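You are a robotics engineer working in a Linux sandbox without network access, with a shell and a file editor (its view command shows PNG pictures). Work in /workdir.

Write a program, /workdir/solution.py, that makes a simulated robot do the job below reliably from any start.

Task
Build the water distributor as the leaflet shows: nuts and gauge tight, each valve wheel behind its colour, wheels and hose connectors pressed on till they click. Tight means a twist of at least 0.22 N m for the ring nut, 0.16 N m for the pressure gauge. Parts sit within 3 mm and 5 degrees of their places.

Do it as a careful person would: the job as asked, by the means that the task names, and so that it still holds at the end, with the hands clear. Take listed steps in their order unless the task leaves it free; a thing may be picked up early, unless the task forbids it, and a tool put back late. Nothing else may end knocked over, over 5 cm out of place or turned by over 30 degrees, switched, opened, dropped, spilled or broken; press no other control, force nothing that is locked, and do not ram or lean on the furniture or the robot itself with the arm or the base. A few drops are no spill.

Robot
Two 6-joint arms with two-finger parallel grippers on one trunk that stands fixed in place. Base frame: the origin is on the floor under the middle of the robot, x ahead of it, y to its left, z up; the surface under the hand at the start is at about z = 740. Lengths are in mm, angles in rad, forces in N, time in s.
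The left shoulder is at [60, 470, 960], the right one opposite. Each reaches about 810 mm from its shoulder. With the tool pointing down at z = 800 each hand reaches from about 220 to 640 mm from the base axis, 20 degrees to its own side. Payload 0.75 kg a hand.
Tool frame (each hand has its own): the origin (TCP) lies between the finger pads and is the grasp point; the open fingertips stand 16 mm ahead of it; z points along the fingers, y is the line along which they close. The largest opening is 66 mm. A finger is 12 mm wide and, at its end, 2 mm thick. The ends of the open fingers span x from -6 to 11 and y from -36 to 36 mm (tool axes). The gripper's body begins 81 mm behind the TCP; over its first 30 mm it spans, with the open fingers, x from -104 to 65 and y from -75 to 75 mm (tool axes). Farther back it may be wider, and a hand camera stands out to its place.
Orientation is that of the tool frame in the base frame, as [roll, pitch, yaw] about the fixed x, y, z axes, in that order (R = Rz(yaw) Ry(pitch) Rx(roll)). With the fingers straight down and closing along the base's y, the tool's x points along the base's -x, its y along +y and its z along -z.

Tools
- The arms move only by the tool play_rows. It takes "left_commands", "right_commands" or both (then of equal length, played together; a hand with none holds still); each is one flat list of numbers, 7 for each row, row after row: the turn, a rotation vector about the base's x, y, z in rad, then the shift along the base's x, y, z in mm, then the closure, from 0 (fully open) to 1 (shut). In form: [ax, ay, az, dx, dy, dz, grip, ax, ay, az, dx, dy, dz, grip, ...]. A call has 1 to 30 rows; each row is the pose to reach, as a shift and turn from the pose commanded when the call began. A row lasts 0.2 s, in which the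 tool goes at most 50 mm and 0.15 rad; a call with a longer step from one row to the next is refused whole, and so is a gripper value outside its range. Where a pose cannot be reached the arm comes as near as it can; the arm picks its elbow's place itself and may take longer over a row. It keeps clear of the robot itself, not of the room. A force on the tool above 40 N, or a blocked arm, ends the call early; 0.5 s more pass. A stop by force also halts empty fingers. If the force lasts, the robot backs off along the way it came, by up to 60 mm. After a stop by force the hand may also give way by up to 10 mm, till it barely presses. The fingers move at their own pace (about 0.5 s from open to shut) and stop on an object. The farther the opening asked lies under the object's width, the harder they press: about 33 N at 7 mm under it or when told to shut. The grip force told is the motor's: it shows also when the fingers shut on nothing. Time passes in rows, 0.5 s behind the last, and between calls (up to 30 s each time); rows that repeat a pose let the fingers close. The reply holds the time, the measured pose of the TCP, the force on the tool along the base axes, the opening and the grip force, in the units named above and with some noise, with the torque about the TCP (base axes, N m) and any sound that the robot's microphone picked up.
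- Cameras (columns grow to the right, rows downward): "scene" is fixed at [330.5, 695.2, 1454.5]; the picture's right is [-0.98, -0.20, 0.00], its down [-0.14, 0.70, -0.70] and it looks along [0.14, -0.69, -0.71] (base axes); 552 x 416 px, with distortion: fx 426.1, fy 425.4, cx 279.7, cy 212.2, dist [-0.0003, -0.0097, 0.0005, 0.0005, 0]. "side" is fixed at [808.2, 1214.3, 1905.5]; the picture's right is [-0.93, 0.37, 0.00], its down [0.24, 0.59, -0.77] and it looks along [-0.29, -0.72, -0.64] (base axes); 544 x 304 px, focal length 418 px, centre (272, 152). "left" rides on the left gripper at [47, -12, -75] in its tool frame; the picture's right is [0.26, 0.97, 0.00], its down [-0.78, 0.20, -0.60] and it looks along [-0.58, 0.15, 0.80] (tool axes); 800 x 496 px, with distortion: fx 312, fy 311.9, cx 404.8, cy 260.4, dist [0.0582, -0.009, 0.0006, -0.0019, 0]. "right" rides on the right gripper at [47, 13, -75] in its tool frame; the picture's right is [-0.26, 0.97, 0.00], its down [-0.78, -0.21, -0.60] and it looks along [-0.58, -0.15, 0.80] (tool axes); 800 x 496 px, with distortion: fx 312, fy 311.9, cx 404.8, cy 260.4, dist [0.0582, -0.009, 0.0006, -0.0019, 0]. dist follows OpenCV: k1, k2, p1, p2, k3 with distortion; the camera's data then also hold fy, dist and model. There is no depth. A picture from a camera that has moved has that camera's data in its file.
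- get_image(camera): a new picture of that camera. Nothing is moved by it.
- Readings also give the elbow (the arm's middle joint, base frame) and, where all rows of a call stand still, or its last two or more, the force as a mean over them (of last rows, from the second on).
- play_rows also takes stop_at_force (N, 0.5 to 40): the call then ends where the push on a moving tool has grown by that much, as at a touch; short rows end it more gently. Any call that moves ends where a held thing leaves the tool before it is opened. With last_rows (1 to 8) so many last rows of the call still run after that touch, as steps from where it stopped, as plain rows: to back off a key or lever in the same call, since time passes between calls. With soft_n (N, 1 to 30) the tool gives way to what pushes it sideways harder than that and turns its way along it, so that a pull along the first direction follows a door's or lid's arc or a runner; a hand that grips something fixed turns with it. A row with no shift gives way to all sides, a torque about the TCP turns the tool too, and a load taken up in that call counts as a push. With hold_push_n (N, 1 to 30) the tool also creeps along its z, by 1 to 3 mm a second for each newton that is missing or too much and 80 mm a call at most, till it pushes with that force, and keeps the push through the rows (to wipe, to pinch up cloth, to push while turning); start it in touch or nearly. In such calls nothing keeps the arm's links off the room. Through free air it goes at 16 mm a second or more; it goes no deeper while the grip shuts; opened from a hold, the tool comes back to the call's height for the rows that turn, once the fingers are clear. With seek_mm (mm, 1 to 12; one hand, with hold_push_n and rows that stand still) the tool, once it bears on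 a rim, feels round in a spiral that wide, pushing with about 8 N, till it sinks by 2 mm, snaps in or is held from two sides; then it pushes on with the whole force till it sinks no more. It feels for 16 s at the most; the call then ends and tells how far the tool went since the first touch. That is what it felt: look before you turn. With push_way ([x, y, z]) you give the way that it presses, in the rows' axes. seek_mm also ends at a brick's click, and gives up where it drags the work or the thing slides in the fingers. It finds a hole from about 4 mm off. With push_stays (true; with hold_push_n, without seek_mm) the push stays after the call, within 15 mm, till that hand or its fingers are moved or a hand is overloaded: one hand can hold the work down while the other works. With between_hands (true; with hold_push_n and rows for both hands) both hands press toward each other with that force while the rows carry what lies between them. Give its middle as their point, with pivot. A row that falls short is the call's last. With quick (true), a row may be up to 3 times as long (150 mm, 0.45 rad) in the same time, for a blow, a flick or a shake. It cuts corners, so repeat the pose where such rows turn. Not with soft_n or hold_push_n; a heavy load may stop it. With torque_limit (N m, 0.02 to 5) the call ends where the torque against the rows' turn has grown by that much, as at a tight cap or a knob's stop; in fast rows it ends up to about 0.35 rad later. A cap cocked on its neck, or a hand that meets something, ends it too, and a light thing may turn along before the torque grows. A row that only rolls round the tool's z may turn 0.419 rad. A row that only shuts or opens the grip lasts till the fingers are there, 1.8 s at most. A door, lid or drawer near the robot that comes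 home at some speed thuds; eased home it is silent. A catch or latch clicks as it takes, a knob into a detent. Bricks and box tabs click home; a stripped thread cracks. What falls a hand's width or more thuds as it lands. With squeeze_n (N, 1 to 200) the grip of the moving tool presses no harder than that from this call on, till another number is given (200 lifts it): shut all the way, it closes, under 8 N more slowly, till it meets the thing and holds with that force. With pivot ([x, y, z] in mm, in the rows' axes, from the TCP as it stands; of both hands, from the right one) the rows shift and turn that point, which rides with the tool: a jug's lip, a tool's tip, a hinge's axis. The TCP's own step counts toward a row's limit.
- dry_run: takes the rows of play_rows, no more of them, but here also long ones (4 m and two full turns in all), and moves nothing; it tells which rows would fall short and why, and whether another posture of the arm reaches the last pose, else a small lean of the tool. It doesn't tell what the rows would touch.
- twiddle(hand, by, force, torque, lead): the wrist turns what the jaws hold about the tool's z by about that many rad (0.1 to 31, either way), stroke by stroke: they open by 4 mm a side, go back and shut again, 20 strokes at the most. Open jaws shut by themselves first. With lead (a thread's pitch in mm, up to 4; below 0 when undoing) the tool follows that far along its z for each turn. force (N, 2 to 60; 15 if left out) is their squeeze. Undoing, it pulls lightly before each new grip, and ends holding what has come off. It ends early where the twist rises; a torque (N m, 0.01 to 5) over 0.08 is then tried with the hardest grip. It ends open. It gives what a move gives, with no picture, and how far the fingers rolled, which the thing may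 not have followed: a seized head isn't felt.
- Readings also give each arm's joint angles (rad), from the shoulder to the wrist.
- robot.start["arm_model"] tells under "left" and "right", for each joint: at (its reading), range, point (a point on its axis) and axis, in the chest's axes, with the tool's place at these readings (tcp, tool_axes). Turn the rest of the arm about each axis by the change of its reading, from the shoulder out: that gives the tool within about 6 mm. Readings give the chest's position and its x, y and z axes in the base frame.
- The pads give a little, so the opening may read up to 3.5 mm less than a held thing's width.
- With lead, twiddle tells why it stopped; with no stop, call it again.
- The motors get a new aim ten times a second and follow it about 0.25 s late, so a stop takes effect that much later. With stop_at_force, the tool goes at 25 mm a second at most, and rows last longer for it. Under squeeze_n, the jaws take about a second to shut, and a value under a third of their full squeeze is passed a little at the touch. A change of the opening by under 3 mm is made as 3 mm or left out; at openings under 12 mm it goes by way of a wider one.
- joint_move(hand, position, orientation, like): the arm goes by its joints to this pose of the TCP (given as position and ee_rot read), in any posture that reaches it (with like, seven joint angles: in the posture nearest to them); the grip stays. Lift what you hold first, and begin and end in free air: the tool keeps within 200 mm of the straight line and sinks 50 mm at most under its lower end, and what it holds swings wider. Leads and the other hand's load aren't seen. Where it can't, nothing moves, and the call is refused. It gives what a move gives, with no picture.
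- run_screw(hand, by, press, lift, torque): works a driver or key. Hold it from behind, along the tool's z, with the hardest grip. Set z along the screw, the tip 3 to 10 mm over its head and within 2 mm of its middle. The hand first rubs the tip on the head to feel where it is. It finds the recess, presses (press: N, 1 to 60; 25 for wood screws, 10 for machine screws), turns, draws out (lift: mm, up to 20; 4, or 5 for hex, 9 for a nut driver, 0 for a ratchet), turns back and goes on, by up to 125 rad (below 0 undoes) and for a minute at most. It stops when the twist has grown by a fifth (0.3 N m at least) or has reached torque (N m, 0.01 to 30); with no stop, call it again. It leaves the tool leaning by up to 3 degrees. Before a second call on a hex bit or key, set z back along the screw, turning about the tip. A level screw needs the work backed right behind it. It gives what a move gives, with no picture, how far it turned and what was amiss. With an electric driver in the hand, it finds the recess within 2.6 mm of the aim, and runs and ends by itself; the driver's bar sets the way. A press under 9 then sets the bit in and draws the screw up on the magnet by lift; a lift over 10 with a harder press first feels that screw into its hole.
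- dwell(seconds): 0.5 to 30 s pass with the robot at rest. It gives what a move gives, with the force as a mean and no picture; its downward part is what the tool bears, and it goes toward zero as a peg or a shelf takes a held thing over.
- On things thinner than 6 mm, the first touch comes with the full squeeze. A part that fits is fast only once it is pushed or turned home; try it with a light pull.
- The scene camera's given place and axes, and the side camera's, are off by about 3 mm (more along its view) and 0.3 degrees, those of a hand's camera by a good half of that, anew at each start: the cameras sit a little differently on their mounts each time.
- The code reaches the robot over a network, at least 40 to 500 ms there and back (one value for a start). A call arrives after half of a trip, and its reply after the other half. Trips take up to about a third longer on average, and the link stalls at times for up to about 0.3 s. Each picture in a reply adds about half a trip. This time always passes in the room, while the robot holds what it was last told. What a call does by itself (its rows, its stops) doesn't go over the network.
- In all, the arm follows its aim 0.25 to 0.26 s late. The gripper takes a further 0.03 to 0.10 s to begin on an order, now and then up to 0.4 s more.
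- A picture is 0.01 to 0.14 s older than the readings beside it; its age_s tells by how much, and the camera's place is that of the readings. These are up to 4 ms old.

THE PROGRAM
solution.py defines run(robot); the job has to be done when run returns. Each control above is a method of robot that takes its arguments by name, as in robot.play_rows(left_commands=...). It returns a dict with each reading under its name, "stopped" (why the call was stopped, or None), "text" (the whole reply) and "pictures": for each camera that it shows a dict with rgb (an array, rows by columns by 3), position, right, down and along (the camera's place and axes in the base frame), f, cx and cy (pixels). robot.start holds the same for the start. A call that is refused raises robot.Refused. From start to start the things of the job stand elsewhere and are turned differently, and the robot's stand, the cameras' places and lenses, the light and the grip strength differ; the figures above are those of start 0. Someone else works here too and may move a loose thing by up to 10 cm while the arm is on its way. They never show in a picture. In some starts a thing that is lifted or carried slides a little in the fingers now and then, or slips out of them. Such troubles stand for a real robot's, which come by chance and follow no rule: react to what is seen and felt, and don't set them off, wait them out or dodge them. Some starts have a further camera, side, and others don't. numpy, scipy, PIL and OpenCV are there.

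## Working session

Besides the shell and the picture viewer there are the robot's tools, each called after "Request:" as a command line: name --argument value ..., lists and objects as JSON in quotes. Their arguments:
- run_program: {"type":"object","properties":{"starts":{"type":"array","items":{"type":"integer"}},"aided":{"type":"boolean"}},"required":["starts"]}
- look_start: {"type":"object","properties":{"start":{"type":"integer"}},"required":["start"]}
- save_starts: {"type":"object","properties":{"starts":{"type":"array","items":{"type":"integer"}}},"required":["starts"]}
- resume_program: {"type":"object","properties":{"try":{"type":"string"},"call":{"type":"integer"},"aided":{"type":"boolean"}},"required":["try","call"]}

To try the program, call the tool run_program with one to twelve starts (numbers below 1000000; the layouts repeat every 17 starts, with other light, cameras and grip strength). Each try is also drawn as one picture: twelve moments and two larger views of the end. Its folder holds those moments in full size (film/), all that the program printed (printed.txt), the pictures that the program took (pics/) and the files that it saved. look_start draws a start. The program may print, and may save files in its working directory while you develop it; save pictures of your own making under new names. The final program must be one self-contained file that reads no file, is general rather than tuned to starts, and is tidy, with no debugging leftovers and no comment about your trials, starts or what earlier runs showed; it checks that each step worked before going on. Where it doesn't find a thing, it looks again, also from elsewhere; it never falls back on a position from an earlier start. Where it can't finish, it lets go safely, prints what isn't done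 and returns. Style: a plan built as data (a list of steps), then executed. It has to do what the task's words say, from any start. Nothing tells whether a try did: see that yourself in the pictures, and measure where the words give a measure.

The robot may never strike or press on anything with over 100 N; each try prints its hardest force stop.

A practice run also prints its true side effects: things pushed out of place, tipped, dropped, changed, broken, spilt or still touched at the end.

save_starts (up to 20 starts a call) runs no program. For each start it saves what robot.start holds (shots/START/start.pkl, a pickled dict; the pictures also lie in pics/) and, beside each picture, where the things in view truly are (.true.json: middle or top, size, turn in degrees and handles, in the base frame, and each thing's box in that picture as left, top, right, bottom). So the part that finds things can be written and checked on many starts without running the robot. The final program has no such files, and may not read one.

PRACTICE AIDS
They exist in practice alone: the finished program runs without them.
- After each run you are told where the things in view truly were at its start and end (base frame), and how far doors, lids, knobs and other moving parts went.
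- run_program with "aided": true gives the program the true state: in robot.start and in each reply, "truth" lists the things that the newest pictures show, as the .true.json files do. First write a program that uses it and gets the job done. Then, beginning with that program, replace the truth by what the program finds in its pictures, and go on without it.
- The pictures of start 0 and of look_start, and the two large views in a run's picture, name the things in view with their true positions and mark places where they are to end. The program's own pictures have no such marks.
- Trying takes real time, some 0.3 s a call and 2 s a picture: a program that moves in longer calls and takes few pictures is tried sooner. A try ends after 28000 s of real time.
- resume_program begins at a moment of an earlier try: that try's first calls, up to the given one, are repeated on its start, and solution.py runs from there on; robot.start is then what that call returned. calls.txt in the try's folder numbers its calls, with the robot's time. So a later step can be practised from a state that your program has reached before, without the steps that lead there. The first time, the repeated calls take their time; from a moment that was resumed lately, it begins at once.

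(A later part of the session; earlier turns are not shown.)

View /workdir/tmp/a.png

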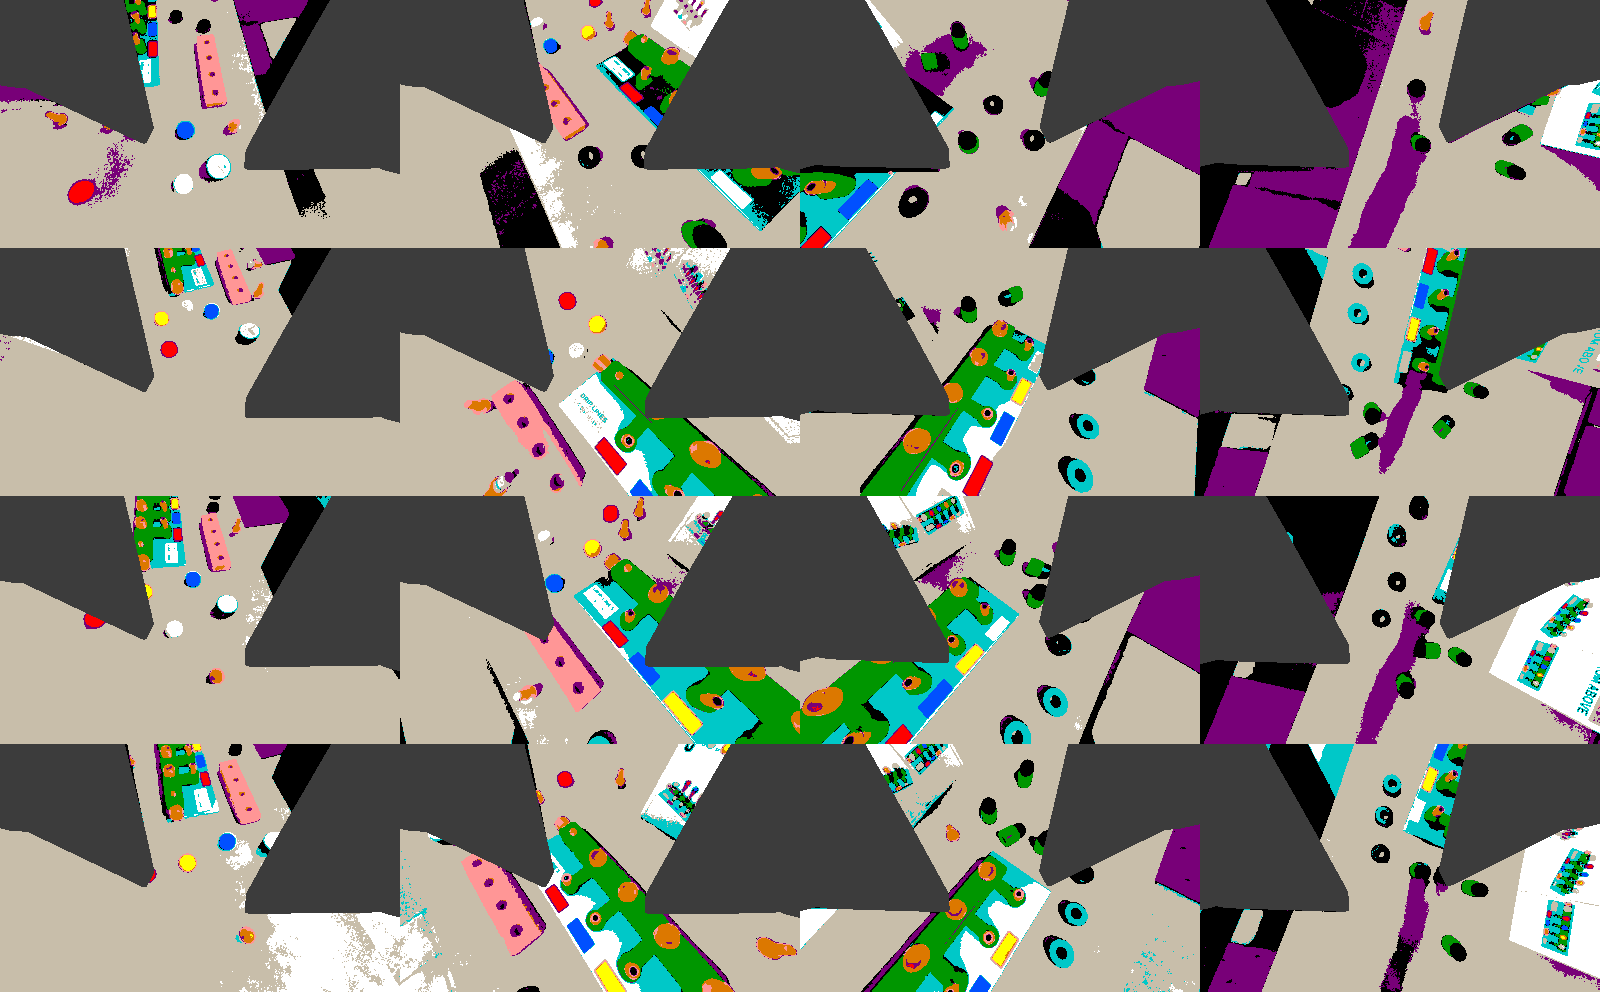

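```bash
cd /workdir && wc -l src/*.py dev/*.py && cat src/00_head.py src/10_arm.py
```

```text
   67 src/00_head.py
  199 src/10_arm.py
  192 src/15_shapes.py
  213 src/20_view.py
   52 src/30_fit.py
   82 src/40_room.py
   44 dev/base.py
   18 dev/calall.py
   23 dev/colours.py
   18 dev/colplot.py
   60 dev/design.py
   34 dev/dims.py
   38 dev/edge0.py
   26 dev/fake.py
   23 dev/feas.py
   47 dev/fitfinger.py
   35 dev/fitkin.py
   31 dev/kin.py
   30 dev/layouts.py
  101 dev/lib.py
   25 dev/load.py
   15 dev/plot.py
   36 dev/refine.py
   83 dev/sfm.py
    1 dev/sv.py
 1493 total
"""Builds the water distributor with two soft six-joint arms and their hand cameras."""
import functools
import itertools
from dataclasses import dataclass, field

import cv2
import numpy as np
from scipy import ndimage, sparse
from scipy.spatial import ConvexHull
from scipy.spatial.transform import Rotation

X, Y, Z = np.eye(3)
DOWN = np.diag([-1.0, 1.0, -1.0])
TABLE = 740.0
rad = np.radians


class Trouble(Exception):
    """A step did not work out."""


def unit(v):
    v = np.asarray(v, float)
    return v / np.maximum(np.linalg.norm(v, axis=-1, keepdims=True), 1e-12)


def norm(v):
    return float(np.linalg.norm(v))


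def dot(a, b):
    return (a * b).sum(-1)


def turn(w):
    """Rotation matrix of a rotation vector."""
    return cv2.Rodrigues(np.asarray(w, float))[0]


def turn_of(R):
    """Rotation vector of a rotation matrix."""
    return Rotation.from_matrix(R).as_rotvec()


def align(a, b):
    """The least rotation that takes direction a to direction b."""
    a, b = unit(a), unit(b)
    axis = np.cross(a, b)
    if norm(axis) < 1e-9:
        return np.eye(3) if a @ b > 0 else turn(np.pi * unit(np.cross(a, Y if abs(a[1]) < 0.9 else X)))
    return turn(unit(axis) * np.arctan2(norm(axis), a @ b))


def angle(a, b):
    """Angle between two directions, in degrees."""
    return float(np.degrees(np.arccos(np.clip(unit(a) @ unit(b), -1, 1))))


def tool(heading, lean=0.0):
    """Tool axes with the fingers down, leaning by `lean` degrees toward `heading`. Takes arrays too."""
    heading, lean = np.broadcast_arrays(rad(heading), rad(lean))
    ahead = np.stack([np.cos(heading), np.sin(heading), 0 * lean], -1)
    z = np.sin(lean)[..., None] * ahead - np.cos(lean)[..., None] * Z
    y = np.cross(Z, ahead)
    return np.stack([np.cross(y, z), y, z], -1)


# ---------------------------------------------------------------- the arms

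JOINTS = [0, 1, 3, 4, 5, 6]
OPENING = 66.0
STIFFNESS = np.array([95.0, 215.0, 270.0, 52.0, 70.0, 25.0])


class Arm:
    """One arm: kinematics, calibration, and moves that allow for the slack that friction gives each joint."""

    def __init__(self, robot, side, state):
        model = robot.start["arm_model"][side]
        points = np.array(model["point"])[JOINTS]
        at = np.array(model["at"])[JOINTS]
        self.robot, self.side, self.state = robot, side, state
        self.shoulder = points[1] + np.round(robot.start["chest position"])
        self.upper = norm(points[2] - points[1])
        self.fore = norm(points[4] - points[2])
        self.hand = norm(np.array(model["tcp"]) - points[4])
        elbow = points[2] - points[1]
        heading = at[0] * model["axis"][0][2]
        self.crook = np.arctan2(elbow @ [np.cos(heading), np.sin(heading), 0], elbow[2]) - at[1]
        self.signs = np.where([1, 0, 0, 1, 0, 1], np.sign(model["axis"][0][2]), 1.0)
        self.limits = np.array(model["range"])[JOINTS]
        self.offsets = np.zeros(6)
        self.mount = np.zeros(6)
        self.stand = np.zeros(3), np.eye(3)
        self.tint = np.array([190.0, 180.0, 160.0])
        self.aim = self.motors() + self.give(self.motors())[0]
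        self.closure = 0.0
        self.held = None

    def chain(self, q):
        """Tool place and axes, and each joint's point and axis, as the robot reckons them from the angles q."""
        q = q * self.signs
        out = np.array([np.cos(q[0]), np.sin(q[0]), 0.0])
        across = np.array([-out[1], out[0], 0.0])
        elbow = self.shoulder + self.upper * (np.sin(q[1] + self.crook) * out + np.cos(q[1] + self.crook) * Z)
        fore = np.sin(q[1] + q[2]) * out + np.cos(q[1] + q[2]) * Z
        wrist = elbow + self.fore * fore
        hinge = turn(fore * q[3]) @ across
        z = turn(hinge * q[4]) @ fore
        y = turn(z * q[5]) @ hinge
        R = np.stack([np.cross(y, z), y, z], 1)
        points = np.array([self.shoulder, self.shoulder, elbow, wrist, wrist, wrist])
        axes = np.array([Z, across, across, fore, hinge, z]) * self.signs[:, None]
        return wrist + self.hand * z, R, points, axes

    def place(self, q):
        """Where the tool truly is at the motor angles q."""
        (p, R), (shift, tilt) = self.chain(q + self.offsets)[:2], self.stand
        return tilt @ p + shift, tilt @ R

    def wrist(self, p, R):
        """Where the wrist is at true poses, seen from the shoulder."""
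        return (p - self.hand * R[..., 2] - self.stand[0]) @ self.stand[1] - self.shoulder

    def angles(self, p, R):
        """Motor angles for true poses; beyond reach, those of the stretched arm."""
        y, z = R[..., 1] @ self.stand[1], R[..., 2] @ self.stand[1]
        dx, dy, dz = np.moveaxis(self.wrist(p, R), -1, 0)
        heading, r = np.arctan2(dy, dx), np.hypot(dx, dy)
        span = np.clip(np.hypot(r, dz), 50, self.upper + self.fore - 0.01)
        a = np.arctan2(r, dz) - np.arccos((self.upper ** 2 + span ** 2 - self.fore ** 2) / (2 * self.upper * span))
        b = np.arctan2(r - self.upper * np.sin(a), dz - self.upper * np.cos(a))
        across = np.stack([-np.sin(heading), np.cos(heading), 0 * r], -1)
        fore = np.stack([np.sin(b) * np.cos(heading), np.sin(b) * np.sin(heading), np.cos(b)], -1)
        up = np.cross(fore, across)
        twist = np.arctan2(dot(z, across), -dot(z, up))
        hinge = np.cos(twist)[..., None] * across + np.sin(twist)[..., None] * up
        roll = np.arctan2(dot(np.cross(hinge, y), z), dot(hinge, y))
        bend = np.arccos(np.clip(dot(z, fore), -1, 1))
        return np.stack([heading, a - self.crook, b - a + self.crook, twist, bend, roll], -1) * self.signs - self.offsets

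    def strain(self, p, R):
        """0 for easy poses, rising to 1 at the edge of the reach, of a joint's range, or of the wrist's dead centre."""
        q, stretch = self.angles(p, R), np.linalg.norm(self.wrist(p, R), axis=-1)
        room = np.minimum(q - self.limits[:, 0], self.limits[:, 1] - q)[..., [0, 1, 3, 4, 5]].min(-1)
        spare = self.upper + self.fore - stretch
        return np.max([(65 - spare) / 58, (300 - stretch) / 70, (0.4 - room) / 0.27, (0.6 - q[..., 4]) / 0.32,
                       (np.abs(q[..., 3]) - 1.5) / 0.6, 0 * spare], 0)

    def read(self, name):
        return np.array(self.state[f"{self.side}_{name}"], float)

    def motors(self):
        """Motor angles: the joint readings, refined by the steadier reading of the tool's pose."""
        q = self.read("joint angles")[JOINTS]
        p, R, points, axes = self.chain(q)
        told = Rotation.from_euler("xyz", self.read("ee_rot")).as_matrix()
        J = np.vstack([np.cross(axes, p - points).T / 0.1, axes.T / 0.001, np.eye(6) / 0.001])
        e = np.r_[(self.read("position") - p) / 0.1, turn_of(told @ R.T) / 0.001, np.zeros(6)]
        return q + np.linalg.lstsq(J, e, rcond=None)[0]

    def pose(self):
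        return self.place(self.motors())

    @property
    def width(self):
        return float(self.read("width"))

    def call(self, name, **arguments):
        reply = getattr(self.robot, name)(**arguments)
        self.state.update(reply)
        if "commanded pose is now the measured one" in reply["text"]:
            self.aim = self.motors()
        return reply

    def give(self, q, force=(0, 0, 0), twist=(0, 0, 0)):
        """How far the soft joints yield to the arm's weight and a push of the tool, and how far friction lets them lag."""
        p, _, points, axes = self.chain(q)
        torque = axes @ twist
        for place, load, joints in ((points[2], 5 * Z, 2), (points[3], 4 * Z, 3), (p, 3.5 * Z + force, 6)):
            torque[:joints] += (np.cross(axes, place - points) @ load)[:joints] / 1000
        reach = np.hypot(*(points[3] - self.shoulder)[:2])
        return torque / STIFFNESS, rad([0.25, 0.0018 * reach - 0.15, 0.33, 0.08, 0.07, 0.2])

    def play(self, poses, force=(0, 0, 0), twist=(0, 0, 0), closures=None, rest=1, **options):
        """Run through true poses. Each joint's aim allows for its sag, its friction and the wanted push."""
        q, lead = self.motors(), np.zeros(6)
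        forces, aims = np.broadcast_to(force, (len(poses), 3)), []
        last = self.aim
        for i, (p, R) in enumerate(poses):
            goal = self.angles(p, R)
            bend, slack = self.give(goal, forces[i], twist)
            moving = np.abs(goal - q) > rad([0.06, 0.08, 0.12, 0.05, 0.05, 0.3])
            lead = np.where(moving, np.sign(goal - q) * slack, lead)
            q = np.where(moving, goal, q)
            aim = q + bend + lead
            (p0, R0), (p1, R1) = self.chain(last)[:2], self.chain(aim)[:2]
            n = int(max(norm(p1 - p0) / 44, norm(turn_of(R1 @ R0.T)) / 0.135)) + 1
            n += n > 1 and int(np.abs(aim - last).max() / 0.2)
            aims += [(last + (aim - last) * (k + 1) / n, self.closure if closures is None else closures[i]) for k in range(n)]
            last = aim
        while aims:
            batch, aims = aims[:28], aims[28:]
            p0, R0 = self.chain(self.aim)[:2]
            rows = []
            for self.aim, self.closure in batch + batch[-1:] * rest:
                p1, R1 = self.chain(self.aim)[:2]
                rows += [*turn_of(R1 @ R0.T), *(p1 - p0), self.closure]
            reply = self.call("play_rows", **{f"{self.side}_commands": [float(v) for v in rows]}, **options)
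            if reply["stopped"]:
                break
        return reply

    def hang(self):
        """The tool touches nothing, so its aim cannot be farther off than sag and friction allow."""
        q = self.motors()
        bend, slack = self.give(q)
        self.aim = q + bend + np.clip(self.aim - q - bend, -slack, slack)

    def line(self, p, R, step=30.0):
        """Poses along the straight way from here to (p, R), easing in at the end."""
        p0, R0 = self.pose()
        w = turn_of(R @ R0.T)
        n = int(max(norm(p - p0) / step, norm(w) / 0.1 * 30 / max(step, 15))) + 1
        shares = [i / n for i in range(1, n)] + [1 - 0.45 / n, 1 - 0.15 / n, 1]
        return [(p0 + s * (p - p0), turn(s * w) @ R0) for s in shares]

    def arc(self, *stops):
        """Poses along the way that turns all joints evenly from here through these poses, easing in at the end."""
        q, way = self.motors(), []
        for stop in stops:
            goal = self.angles(*stop)
            n = int(norm((goal - q) * [14, 14, 9, 9, 9, 9])) * 3 + 3
            way += [self.place(q + (goal - q) * (i + 1) / n) for i in range(n)]
            q = goal
        kept = [self.pose()]
        for i, (p, R) in enumerate(way):
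            pace = min(1.0, 0.25 * min(len(kept), 1 + (len(way) - 1 - i) / 4))
            if max(norm(p - kept[-1][0]) / 30, norm(turn_of(R @ kept[-1][1].T)) / 0.095) > pace or i == len(way) - 1:
                kept.append((p, R))
        return kept[1:]

    def follow(self, poses, **options):
        reply = self.play(poses, **options)
        self.hang()
        return reply

    def move(self, p, R, step=30.0, **options):
        self.hang()
        return self.follow(self.line(np.asarray(p, float), R, step), **options)

    def settle(self, p, R, within=0.7, tries=6):
        """Aim again and again, till the fingertips rest over their place."""
        for _ in range(tries):
            p1, R1 = self.pose()
            miss = p1 + 10 * R1[:, 2] - p - 10 * R[:, 2]
            if norm(miss * [1, 1, 0.35]) < within and norm(turn_of(R @ R1.T)) < rad(1.0):
                break
            self.follow([(p, R)])

    def fingers(self, width, **options):
        """Open or shut the fingers without moving the arm."""
        self.closure = float(np.clip(1 - width / OPENING, 0, 1))
        return self.call("play_rows", **{f"{self.side}_commands": [0, 0, 0, 0, 0, 0, self.closure] * 3}, **options)
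```

```bash
cd /workdir && cat src/15_shapes.py src/20_view.py
```

```text
# ---------------------------------------------------------------- shapes of things

TOP, BRASS, GREEN, BLACK, WHITE, RED, BLUE, YELLOW, STEEL, WOOD, OTHER, HIDDEN = range(12)
COLOURS = {"red": RED, "blue": BLUE, "yellow": YELLOW, "white": WHITE}


class Lathe:
    """A turned solid. Each row of the profile is a radius, a height and the stuff that leads up to it."""

    def __init__(self, profile, at=(0, 0, 0), axis=Z):
        profile = np.array(profile, float)
        self.r, self.z, self.stuff = profile[:, 0], profile[:, 1], profile[1:, 2].astype(int)
        self.at, self.R = np.array(at, float), align(Z, axis)
        self.middle = self.at + self.R[:, 2] * (self.z.min() + self.z.max()) / 2
        self.size = np.hypot(self.r.max(), np.ptp(self.z) / 2)
        self.flat = np.abs(np.diff(self.z)) < 1e-6
        self.slope = np.diff(self.r) / np.where(self.flat, 1e9, np.diff(self.z))

    def hit(self, origin, rays):
        o, d = (origin - self.at) @ self.R, (rays @ self.R)[:, None, :]
        r0, r1, z0, z1 = self.r[:-1], self.r[1:], self.z[:-1], self.z[1:]
        level = r0 + self.slope * (o[2] - z0)
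        a = d[..., 0] ** 2 + d[..., 1] ** 2 - (self.slope * d[..., 2]) ** 2
        b = o[0] * d[..., 0] + o[1] * d[..., 1] - level * self.slope * d[..., 2]
        with np.errstate(all="ignore"):
            root = np.sqrt(b * b - a * (o[0] ** 2 + o[1] ** 2 - level ** 2))
            far = np.full(a.shape, np.inf)
            for t in ((-b + root) / a, (-b - root) / a):
                z = o[2] + t * d[..., 2]
                far = np.where(((z - z0) * (z - z1) <= 0) & (t > 0) & (t < far), t, far)
            t = (z0 - o[2]) / d[..., 2]
            r = np.hypot(o[0] + t * d[..., 0], o[1] + t * d[..., 1])
            far = np.where(self.flat, np.where(((r - r0) * (r - r1) <= 0) & (t > 0), t, np.inf), far)
        return far.min(1), self.stuff[far.argmin(1)]

    def edges(self, eye, gap):
        """Points and tangents of the rims and of the outline as seen from `eye`."""
        eye = (eye - self.at) @ self.R
        points, tangents = [], []
        for r, z in zip(self.r, self.z):
            a = np.linspace(0, 2 * np.pi, int(2 * np.pi * r / gap), endpoint=False)
            points.append(np.c_[r * np.cos(a), r * np.sin(a), np.full_like(a, z)])
            tangents.append(np.c_[-np.sin(a), np.cos(a), 0 * a])
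        for i in np.flatnonzero(~self.flat):
            share = (self.r[i] + self.slope[i] * (eye[2] - self.z[i])) / max(np.hypot(*eye[:2]), 1e-6)
            n = int(abs(self.z[i + 1] - self.z[i]) / gap)
            if abs(share) < 1 and n:
                for a in np.arctan2(eye[1], eye[0]) + np.array([1, -1]) * np.arccos(share):
                    ends = np.c_[self.r[i:i + 2] * np.cos(a), self.r[i:i + 2] * np.sin(a), self.z[i:i + 2]]
                    points.append(ends[0] + ((np.arange(n) + 0.5) / n)[:, None] * (ends[1] - ends[0]))
                    tangents.append(np.tile(unit(ends[1] - ends[0]), (n, 1)))
        return np.vstack(points) @ self.R.T + self.at, np.vstack(tangents) @ self.R.T

    def distance(self, points):
        """Roughly how far points are from the solid."""
        p = (points - self.at) @ self.R
        r, z = np.hypot(p[:, 0], p[:, 1])[:, None], p[:, 2:]
        beside = r - np.maximum(self.r[:-1], self.r[1:])
        beyond = np.abs(z - (self.z[:-1] + self.z[1:]) / 2) - np.abs(np.diff(self.z)) / 2
        return (np.hypot(np.maximum(beside, 0), np.maximum(beyond, 0)) + np.minimum(np.maximum(beside, beyond), 0)).min(1)


class Block:
    """A box. One with rounded edges lends no edges to a fit."""

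    def __init__(self, x, y, z, stuff, sharp=True):
        self.low, self.high = np.array([x, y, z], float).T
        self.stuff, self.sharp = stuff, sharp
        self.middle, self.size = (self.low + self.high) / 2, norm(self.high - self.low) / 2

    def hit(self, origin, rays):
        rays = np.where(np.abs(rays) < 1e-9, 1e-9, rays)
        a, b = (self.low - origin) / rays, (self.high - origin) / rays
        enter, leave = np.minimum(a, b).max(1), np.maximum(a, b).min(1)
        return np.where((enter <= leave) & (enter > 0), enter, np.inf), np.full(len(rays), self.stuff)

    def edges(self, eye, gap):
        points, tangents = [np.zeros((0, 3))], [np.zeros((0, 3))]
        span = self.high - self.low
        for k, corner in itertools.product(range(3), itertools.product((0, 1), repeat=3)):
            n = int(span[k] / gap / 2)
            if self.sharp and n and corner[k] == 0 and (corner[2] or span[2] > 1):
                shares = (np.arange(n) + 0.5) / n
                points.append(self.low + span * corner + shares[:, None] * span * np.eye(3)[k])
                tangents.append(np.tile(np.eye(3)[k], (n, 1)))
        return np.vstack(points), np.vstack(tangents)

    def distance(self, points):
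        out = np.abs(points - self.middle) - (self.high - self.low) / 2
        return np.linalg.norm(np.maximum(out, 0), axis=1) + np.minimum(out.max(1), 0)


def wheel_shape(stuff):
    return [Lathe([(0, 10, 0), (6.5, 10, stuff), (6.5, 0, stuff), (16.6, 0, stuff), (16.8, 13.5, stuff), (13.5, 17.5, stuff), (0, 17.5, stuff)])]


SHAPES = {
    "insert": [Lathe([(0, 0, 0), (6.5, 0, WHITE), (8, 1.5, WHITE), (8, 8.2, WHITE), (8.3, 9.8, BLACK), (8, 14, WHITE), (12, 14, BRASS),
                      (12, 17, BRASS), (7, 17, BRASS), (7, 32, BRASS), (6, 32, BRASS), (6, 40.5, BRASS), (4.5, 42, BRASS), (0, 42, BRASS)])],
    "nut": [Lathe([(7.6, 12, 0), (13.5, 12, BLACK), (13.5, 0, BLACK), (17.8, 0, BLACK), (17.8, 13.7, BLACK), (16.5, 15, BLACK),
                   (7.6, 15, BLACK), (7.6, 12, BLACK)])],
    "gauge": [Lathe([(0, 8, 0), (5.5, 8, BRASS), (5.5, 0, BRASS), (12.5, 0, BRASS), (12.5, 10, BRASS), (20.8, 10, BLACK), (20.8, 29, BLACK),
                     (18.7, 30, BLACK), (0, 30, WHITE)])],
    "connector": [Lathe([(0, 20, 0), (8.5, 20, BLACK), (8.5, 0, BLACK), (11, 0, BLACK), (15.8, 0, GREEN), (15.8, 24.7, GREEN), (13.8, 26.3, GREEN),
                         (13.7, 40, BLACK), (10.3, 45, BLACK), (6.5, 45, BLACK), (6.5, 30, BLACK), (0, 30, BLACK)])],
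    "rack": [Block((-85, 85), (-20, 20), (0, 22), WOOD)],
    **{f"{name} wheel": wheel_shape(stuff) for name, stuff in COLOURS.items()},
}

OUTLETS = [-68.0, -2.0, 64.0, 130.0]
SOCKETS = [np.array([u, 34.2, 54.0]) for u in OUTLETS]
NIPPLES = [np.array([u, -20.7, 52.0]) for u in OUTLETS]
STUD = np.array([-134.0, 34.2, 46.0])


def distributor_shape(tags):
    solids = [Block((-172, 176.5), (-61.5, 61.5), (0, 8), STEEL), Block((-158, 160), (16.5, 52), (8, 39.5), GREEN, False),
              Block((-164.3, -97.7), (-44.7, -14.4), (8, 8.2), WHITE),
              Lathe([(11.6, 0, 0), (11.6, 5.7, BRASS), (14.1, 5.7, BRASS), (14.1, 21.2, BRASS), (0, 21.2, BRASS)], (-158, 34.2, 22.5), -X),
              Lathe([(6, -7, 0), (6, -1, BRASS), (5.2, 0, BRASS), (0, 0, BRASS)], STUD)]
    for u, socket, nipple, tag in zip(OUTLETS, SOCKETS, NIPPLES, tags):
        solids += [Lathe([(13, -14.5, 0), (13, -1, BRASS), (12, 0, BRASS), (9.2, 0, BRASS), (9.2, -16, BRASS), (0, -16, BRASS)], socket),
                   Lathe([(13.6, -44, 0), (13.6, -23.5, GREEN), (12, -22, GREEN), (7.5, -22, GREEN), (7.5, -8, BRASS), (7.9, -6, BLACK),
                          (7.5, -2, BRASS), (6, 0, BRASS), (4.5, 0, BRASS), (0, 0, BLACK)], nipple),
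                   Block((u - 9, u + 9), (-15, 18), (8, 26), GREEN, False), Block((u - 22, u + 22), (-58.6, -39.6), (8, 8.2), tag)]
    return solids


@dataclass(eq=False)
class Thing:
    """Something on the table: its solids, and the place and axes of its own frame."""
    kind: str
    p: np.ndarray
    R: np.ndarray
    solids: list = None
    seat: tuple = None
    done: bool = False
    notes: dict = field(default_factory=dict)

    def __post_init__(self):
        self.solids = self.solids or SHAPES[self.kind]

    def at(self, point):
        return self.p + self.R @ point

    @property
    def axis(self):
        return self.R[:, 2]

    @property
    def middle(self):
        return self.at(self.solids[0].middle)

    def distance(self, points):
        local = (points - self.p) @ self.R
        return np.min([solid.distance(local) for solid in self.solids], 0)


def cast(things, origin, rays):
    """For each ray: how far it goes, the stuff that it meets, and the index of that thing (-1: the table)."""
    far = np.where(rays[:, 2] < -0.02, (TABLE - origin[2]) / np.minimum(rays[:, 2], -0.02), 1e4)
    stuff, index = np.where(far < 1e4, TOP, OTHER), np.full(len(rays), -1)
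    for i, thing in enumerate(things):
        o, d = (origin - thing.p) @ thing.R, rays @ thing.R
        for solid in thing.solids:
            to = solid.middle - o
            near = np.flatnonzero(to @ to - np.maximum(d @ to, 0) ** 2 < solid.size ** 2)
            if len(near):
                t, s = solid.hit(o, d[near])
                nearer = t < far[near]
                near = near[nearer]
                far[near], stuff[near], index[near] = t[nearer], s[nearer], i
    return far, stuff, index


BLADE = np.array([[8, 0, 16], [-3, 0, 16], [8, 1.5, 16], [-3, 1.5, 16], [19, 4, -32], [19, 21, -32],
                  [-30, 8, -68], [-30, 27, -68], [33, 8, -68]], float)
KNUCKLE = np.array([[16.3 + 13 * np.cos(a), y, -53 + 13 * np.sin(a)] for a in rad([-90, -30, 0, 30, 60, 90, 150]) for y in (10, 24)])


def finger_hulls(width):
    """Corners of the convex pieces of both fingers, in the tool's frame."""
    return [(hull + [0, width / 2, 0]) * [1, side, 1] for hull in (BLADE, KNUCKLE) for side in (1, -1)]


def with_edges(corners, n):
    """The corners of a convex piece and points on all lines between them."""
    i, j = np.triu_indices(len(corners), 1)
    shares = np.linspace(0, 1, n)[:, None, None]
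    return (corners[i] * shares + corners[j] * (1 - shares)).reshape(-1, 3)


# ---------------------------------------------------------------- pictures and calibration


LOOKS = {TOP: [0.0, 0.0, 1.0, 0.012, 0.012, 0.26], BRASS: [0.145, 0.2, 0.6, 0.05, 0.045, 0.33], GREEN: [-0.15, 0.125, 0.3, 0.06, 0.045, 0.18],
         BLACK: [0.0, -0.035, 0.14, 0.02, 0.025, 0.14], WHITE: [-0.016, -0.03, 1.4, 0.012, 0.013, 0.2], RED: [0.53, 0.01, 0.85, 0.09, 0.025, 0.22],
         BLUE: [-0.1, -0.31, 0.9, 0.025, 0.07, 0.27], YELLOW: [0.05, 0.3, 1.15, 0.03, 0.025, 0.17], STEEL: [-0.02, -0.042, 0.7, 0.013, 0.014, 0.25],
         WOOD: [0.065, 0.095, 1.0, 0.02, 0.025, 0.25], OTHER: [0.12, 0.02, 0.5, 0.06, 0.03, 0.3]}


def stuff_of(colours):
    """The likeliest stuff for colours that are given as shares of the table's. LOOKS: redness, yellowness, lightness, their spreads."""
    r, g, b = np.moveaxis(colours.astype(np.float32), -1, 0)
    light, total = np.maximum(np.maximum(r, g), b), r + g + b + 0.25
    traits = (r - g) / total, (g - b) / total + 0.025 * (light - 1), light
    odds = [np.prod(look[3:]) * (1 + sum(((t - m) / s) ** 2 for t, m, s in zip(traits, look, look[3:])) / 5) ** 4 for look in LOOKS.values()]
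    return np.array(list(LOOKS), np.uint8)[np.argmin(odds, 0)]


class View:
    """A hand camera's picture, with the camera's true place."""

    def __init__(self, arm, picture):
        self.arm, self.rgb, self.width = arm, picture["rgb"], arm.width
        self.K = np.array([[picture["f"], 0, picture["cx"]], [0, picture.get("fy", picture["f"]), picture["cy"]], [0, 0, 1.0]])
        self.dist = np.array(picture.get("dist", np.zeros(5)), float)
        self.q = arm.motors()
        p, R = arm.chain(self.q)[:2]
        axes = Rotation.from_matrix(np.array([picture[k] for k in ("right", "down", "along")]).T).as_matrix()
        self.seat = R.T @ (picture["position"] - p), R.T @ axes
        self.locate()
        self.free = self.clear(4)

    def locate(self):
        arm = self.arm
        self.p, self.tool = arm.place(self.q)
        self.C = self.p + self.tool @ (self.seat[0] + arm.mount[3:])
        self.R = self.tool @ turn(arm.mount[:3]) @ self.seat[1]

    def stuff(self):
        """What each pixel shows, at half size."""
        return stuff_of(cv2.GaussianBlur(self.rgb, (0, 0), 0.9)[::2, ::2] / self.arm.tint)

    def stuff_at(self, points):
        """What the picture shows at these points; HIDDEN where it does not show them."""
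        u, v = np.moveaxis(np.round(self.project(points)).astype(int), -1, 0)
        height, width = self.free.shape
        inside = (u > 3) & (v > 3) & (u < width - 4) & (v < height - 4)
        u, v = u * inside, v * inside
        return np.where(inside & self.free[v, u], self.stuff[v // 2, u // 2], HIDDEN)

    def project(self, points):
        """Pixels of points; those behind the camera or far outside its field land off the picture."""
        c = (points - self.C) @ self.R
        depth = np.maximum(c[..., 2], 1e-3)
        x, y = np.clip(c[..., 0] / depth, -9, 9), np.clip(c[..., 1] / depth, -9, 9)
        k1, k2, p1, p2 = self.dist[:4]
        r = np.minimum(x * x + y * y, 3.0)
        gain = 1 + k1 * r + k2 * r * r
        u = x * gain + 2 * p1 * x * y + p2 * (r + 2 * x * x)
        v = y * gain + p1 * (r + 2 * y * y) + 2 * p2 * x * y
        pixels = np.stack([u * self.K[0, 0] + self.K[0, 2], v * self.K[1, 1] + self.K[1, 2]], -1)
        return np.where(c[..., 2:] > 5, pixels, -1e4)

    def flat(self, pixels):
        """Pixels as undistorted coordinates at unit depth."""
        return cv2.undistortPoints(np.asarray(pixels, float).reshape(-1, 1, 2), self.K, self.dist)[:, 0]

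    def rays(self, pixels):
        flat = self.flat(pixels)
        return unit(np.c_[flat, np.ones(len(flat))] @ self.R.T)

    def shows(self, points):
        return self.stuff_at(points) != HIDDEN

    def clear(self, margin):
        """Mask of the pixels that are that many pixels clear of the hand's own fingers."""
        mask = np.ones(self.rgb.shape[:2], np.uint8)
        for hull in finger_hulls(self.width):
            pixels = self.project(self.p + with_edges(hull, 5) @ self.tool.T)
            cv2.fillConvexPoly(mask, cv2.convexHull(pixels[pixels[:, 0] > -9000].astype(np.int32)), 0)
        return cv2.erode(mask, cv2.getStructuringElement(cv2.MORPH_ELLIPSE, (2 * margin + 1,) * 2)) > 0


def skew(v):
    return np.cross(v[..., None, :], -np.eye(3))


def feature_pairs(views):
    """Features of each view, and the matches between views that fit one rigid scene."""
    sift = cv2.SIFT_create(1500, contrastThreshold=0.015)
    spots, marks = [], []
    for view in views:
        grey = (255 * (cv2.cvtColor(view.rgb, cv2.COLOR_RGB2GRAY) / 255) ** 0.7).astype(np.uint8)
        keys, d = sift.detectAndCompute(grey, view.clear(6).astype(np.uint8))
        spots.append(view.flat(np.array([k.pt for k in keys]) - 0.25) if keys else np.zeros((0, 2)))
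        marks.append(np.sqrt(d / d.sum(1, keepdims=True)) if keys else np.zeros((0, 128), np.float32))
    pairs = {}
    for i, j in itertools.combinations(range(len(views)), 2):
        if views[i].R[:, 2] @ views[j].R[:, 2] < 0.5 or min(len(spots[i]), len(spots[j])) < 20:
            continue
        like = marks[i] @ marks[j].T
        rows, best = np.arange(len(like)), like.argmax(1)
        first, mutual = like[rows, best], like.argmax(0)[best] == rows
        like[rows, best] = 0
        a = np.flatnonzero(mutual & (1 - first < 0.64 * (1 - like.max(1))))
        if len(a) >= 12:
            pairs[i, j] = a, best[a]
    return spots, pairs


def feature_tracks(views, spots, pairs, within, check):
    """Observations (view, point, place in the view) and first guesses of points seen at least thrice."""
    first = np.cumsum([0] + [len(s) for s in spots])
    owner = np.repeat(np.arange(len(views)), np.diff(first))
    rays = np.vstack([unit(np.c_[s, np.ones(len(s))] @ v.R.T) for s, v in zip(spots, views)])
    links = [np.zeros((0, 2), int)]
    for (i, j), (a, b) in pairs.items():
        normal = unit(np.cross(views[j].C - views[i].C, rays[first[i] + a]))
        good = np.abs((normal * rays[first[j] + b]).sum(1)) < within
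        a, b = a[good], b[good]
        if check and len(a) >= 15:
            good = cv2.findEssentialMat(spots[i][a], spots[j][b], np.eye(3), cv2.RANSAC, 0.999, 0.003)[1]
            if good is None:
                continue
            a, b = a[good[:, 0] > 0], b[good[:, 0] > 0]
        if len(a) >= (15 if check else 8):
            links.append(np.c_[first[i] + a, first[j] + b])
    links = np.vstack(links)
    graph = sparse.coo_matrix((np.ones(len(links)), links.T), (first[-1],) * 2)
    count, point = sparse.csgraph.connected_components(graph, directed=False)
    centres = np.array([v.C for v in views])[owner]
    across = np.eye(3) - rays[:, :, None] * rays[:, None, :]
    A, b = np.zeros((count, 3, 3)), np.zeros((count, 3))
    np.add.at(A, point, across)
    np.add.at(b, point, np.einsum("nij,nj->ni", across, centres))
    places = np.linalg.solve(A + 1e-9 * np.eye(3), b[..., None])[..., 0]
    size = np.bincount(point)
    distinct = np.bincount(np.unique(point * len(views) + owner) // len(views))
    behind = np.bincount(point, ((places[point] - centres) * rays).sum(1) < 60)
    good = (size >= 3) & (distinct == size) & (behind == 0) & (np.linalg.eigvalsh(A)[:, 0] > 0.01)
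    keep = good[point]
    return owner[keep], (np.cumsum(good) - 1)[point[keep]], np.vstack(spots)[keep], places[good]


def adjust(arms, views, tracks, scales):
    """Bundle adjustment of the joints' offsets and the cameras' seats. Returns the share of features that fit, and the good points."""
    seen, point, flat, places = tracks
    spread = np.r_[rad([2, 1, 1, 3, 3, 3]), rad([0.25] * 3), [2.5] * 3]
    stiffness = np.r_[np.tile(spread, len(arms)), np.tile(np.r_[rad([0.05] * 3), [0.25] * 3], len(views))] ** -2.0
    fixed, count = 12 * len(arms), len(seen)
    wobble = np.zeros((len(views), 6))
    for scale in scales:
        chain = np.zeros((len(views), 6, len(stiffness)))
        for i, view in enumerate(views):
            k, (points, axes) = 12 * arms.index(view.arm), view.arm.chain(view.q + view.arm.offsets)[2:]
            chain[i, :3, k:k + 6], chain[i, 3:, k:k + 6] = axes.T, np.cross(axes, view.C - points).T
            chain[i, :3, k + 6:k + 9] = chain[i, 3:, k + 9:k + 12] = view.tool
            chain[i, :, fixed + 6 * i:fixed + 6 * i + 6] = np.eye(6)
        chain = chain.reshape(6 * len(views), -1)
        R = np.array([turn(w[:3]) @ v.R for v, w in zip(views, wobble)])[seen]
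        d = places[point] - (np.array([v.C for v in views]) + wobble[:, 3:])[seen]
        c = np.einsum("nji,nj->ni", R, d)
        depth, f = np.maximum(c[:, 2:], 20), views[0].K[0, 0]
        miss = (c[:, :2] / depth - flat) * f
        error = np.linalg.norm(miss, axis=1)
        weight = (c[:, 2] > 20) / np.hypot(1, error / scale) / max(scale, 0.5)
        J = np.concatenate([np.broadcast_to(np.eye(2), (count, 2, 2)), -(c[:, :2] / depth)[..., None]], 2)
        J = J * (f * weight[:, None] / depth)[..., None] @ R.transpose(0, 2, 1)
        rows = np.arange(count + 1)
        A = sparse.bsr_matrix((np.concatenate([J @ skew(d), -J], 2), seen, rows), (2 * count, 6 * len(views))).tocsr()
        B = sparse.bsr_matrix((J, point, rows), (2 * count, 3 * len(places))).tocsr()
        own = np.tile(1e-4 * np.eye(3), (len(places), 1, 1))
        np.add.at(own, point, J.transpose(0, 2, 1) @ J)
        own = sparse.bsr_matrix((np.linalg.inv(own), np.arange(len(places)), np.arange(len(places) + 1))).tocsr()
        r, W = (miss * weight[:, None]).ravel(), A.T @ B
        now = np.r_[np.concatenate([np.r_[arm.offsets, arm.mount] for arm in arms]), wobble.ravel()]
        H = chain.T @ (A.T @ A - W @ own @ W.T).toarray() @ chain + np.diag(stiffness)
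        step = -np.linalg.solve(H, chain.T @ (A.T @ r - W @ (own @ (B.T @ r))) + stiffness * now)
        places = places - (own @ (B.T @ r + W.T @ (chain @ step))).reshape(-1, 3)
        for k, arm in enumerate(arms):
            arm.offsets, arm.mount = (now + step)[12 * k:12 * k + 12].reshape(2, 6)
        wobble = (now + step)[fixed:].reshape(-1, 6)
        for view in views:
            view.locate()
    return float(np.mean(error < 1.5)), places[np.bincount(point, error < 1.0) >= 3]


def calibrate(arms, views):
    """Find how far the true joints and cameras lie from their readings. Returns the points seen, or None if it failed."""
    spots, pairs = feature_pairs(views)
    for within, check, scales in ((0.2, True, [30] * 3 + [12] * 3 + [5] * 3 + [2] * 3), (0.02, True, [3, 3, 1, 1, 1]),
                                  (0.005, False, [1, 1, 0.6, 0.6, 0.6, 0.6])):
        tracks = feature_tracks(views, spots, pairs, within, check)
        if len(tracks[3]) < 60:
            return None
        share, points = adjust(arms, views, tracks, scales)
    return points if share > 0.6 else None


def table_tint(views):
    """The table's colour in these pictures of one camera."""
    points = np.stack(np.broadcast_arrays(*np.mgrid[330:640:8, -400:400:8], TABLE), -1).reshape(-1, 3)
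    colours = []
    for view in views:
        u, v = np.round(view.project(points)).astype(int).T
        inside = (u > 0) & (v > 0) & (u < view.rgb.shape[1]) & (v < view.rgb.shape[0])
        colours.append(view.rgb[v[inside], u[inside]][view.free[v[inside], u[inside]]])
    colours = np.vstack(colours).astype(float)
    colours = colours[colours.sum(1) > np.percentile(colours.sum(1), 25)]
    return np.median(colours / colours[:, 1:2], 0) * np.median(colours[:, 1])
```

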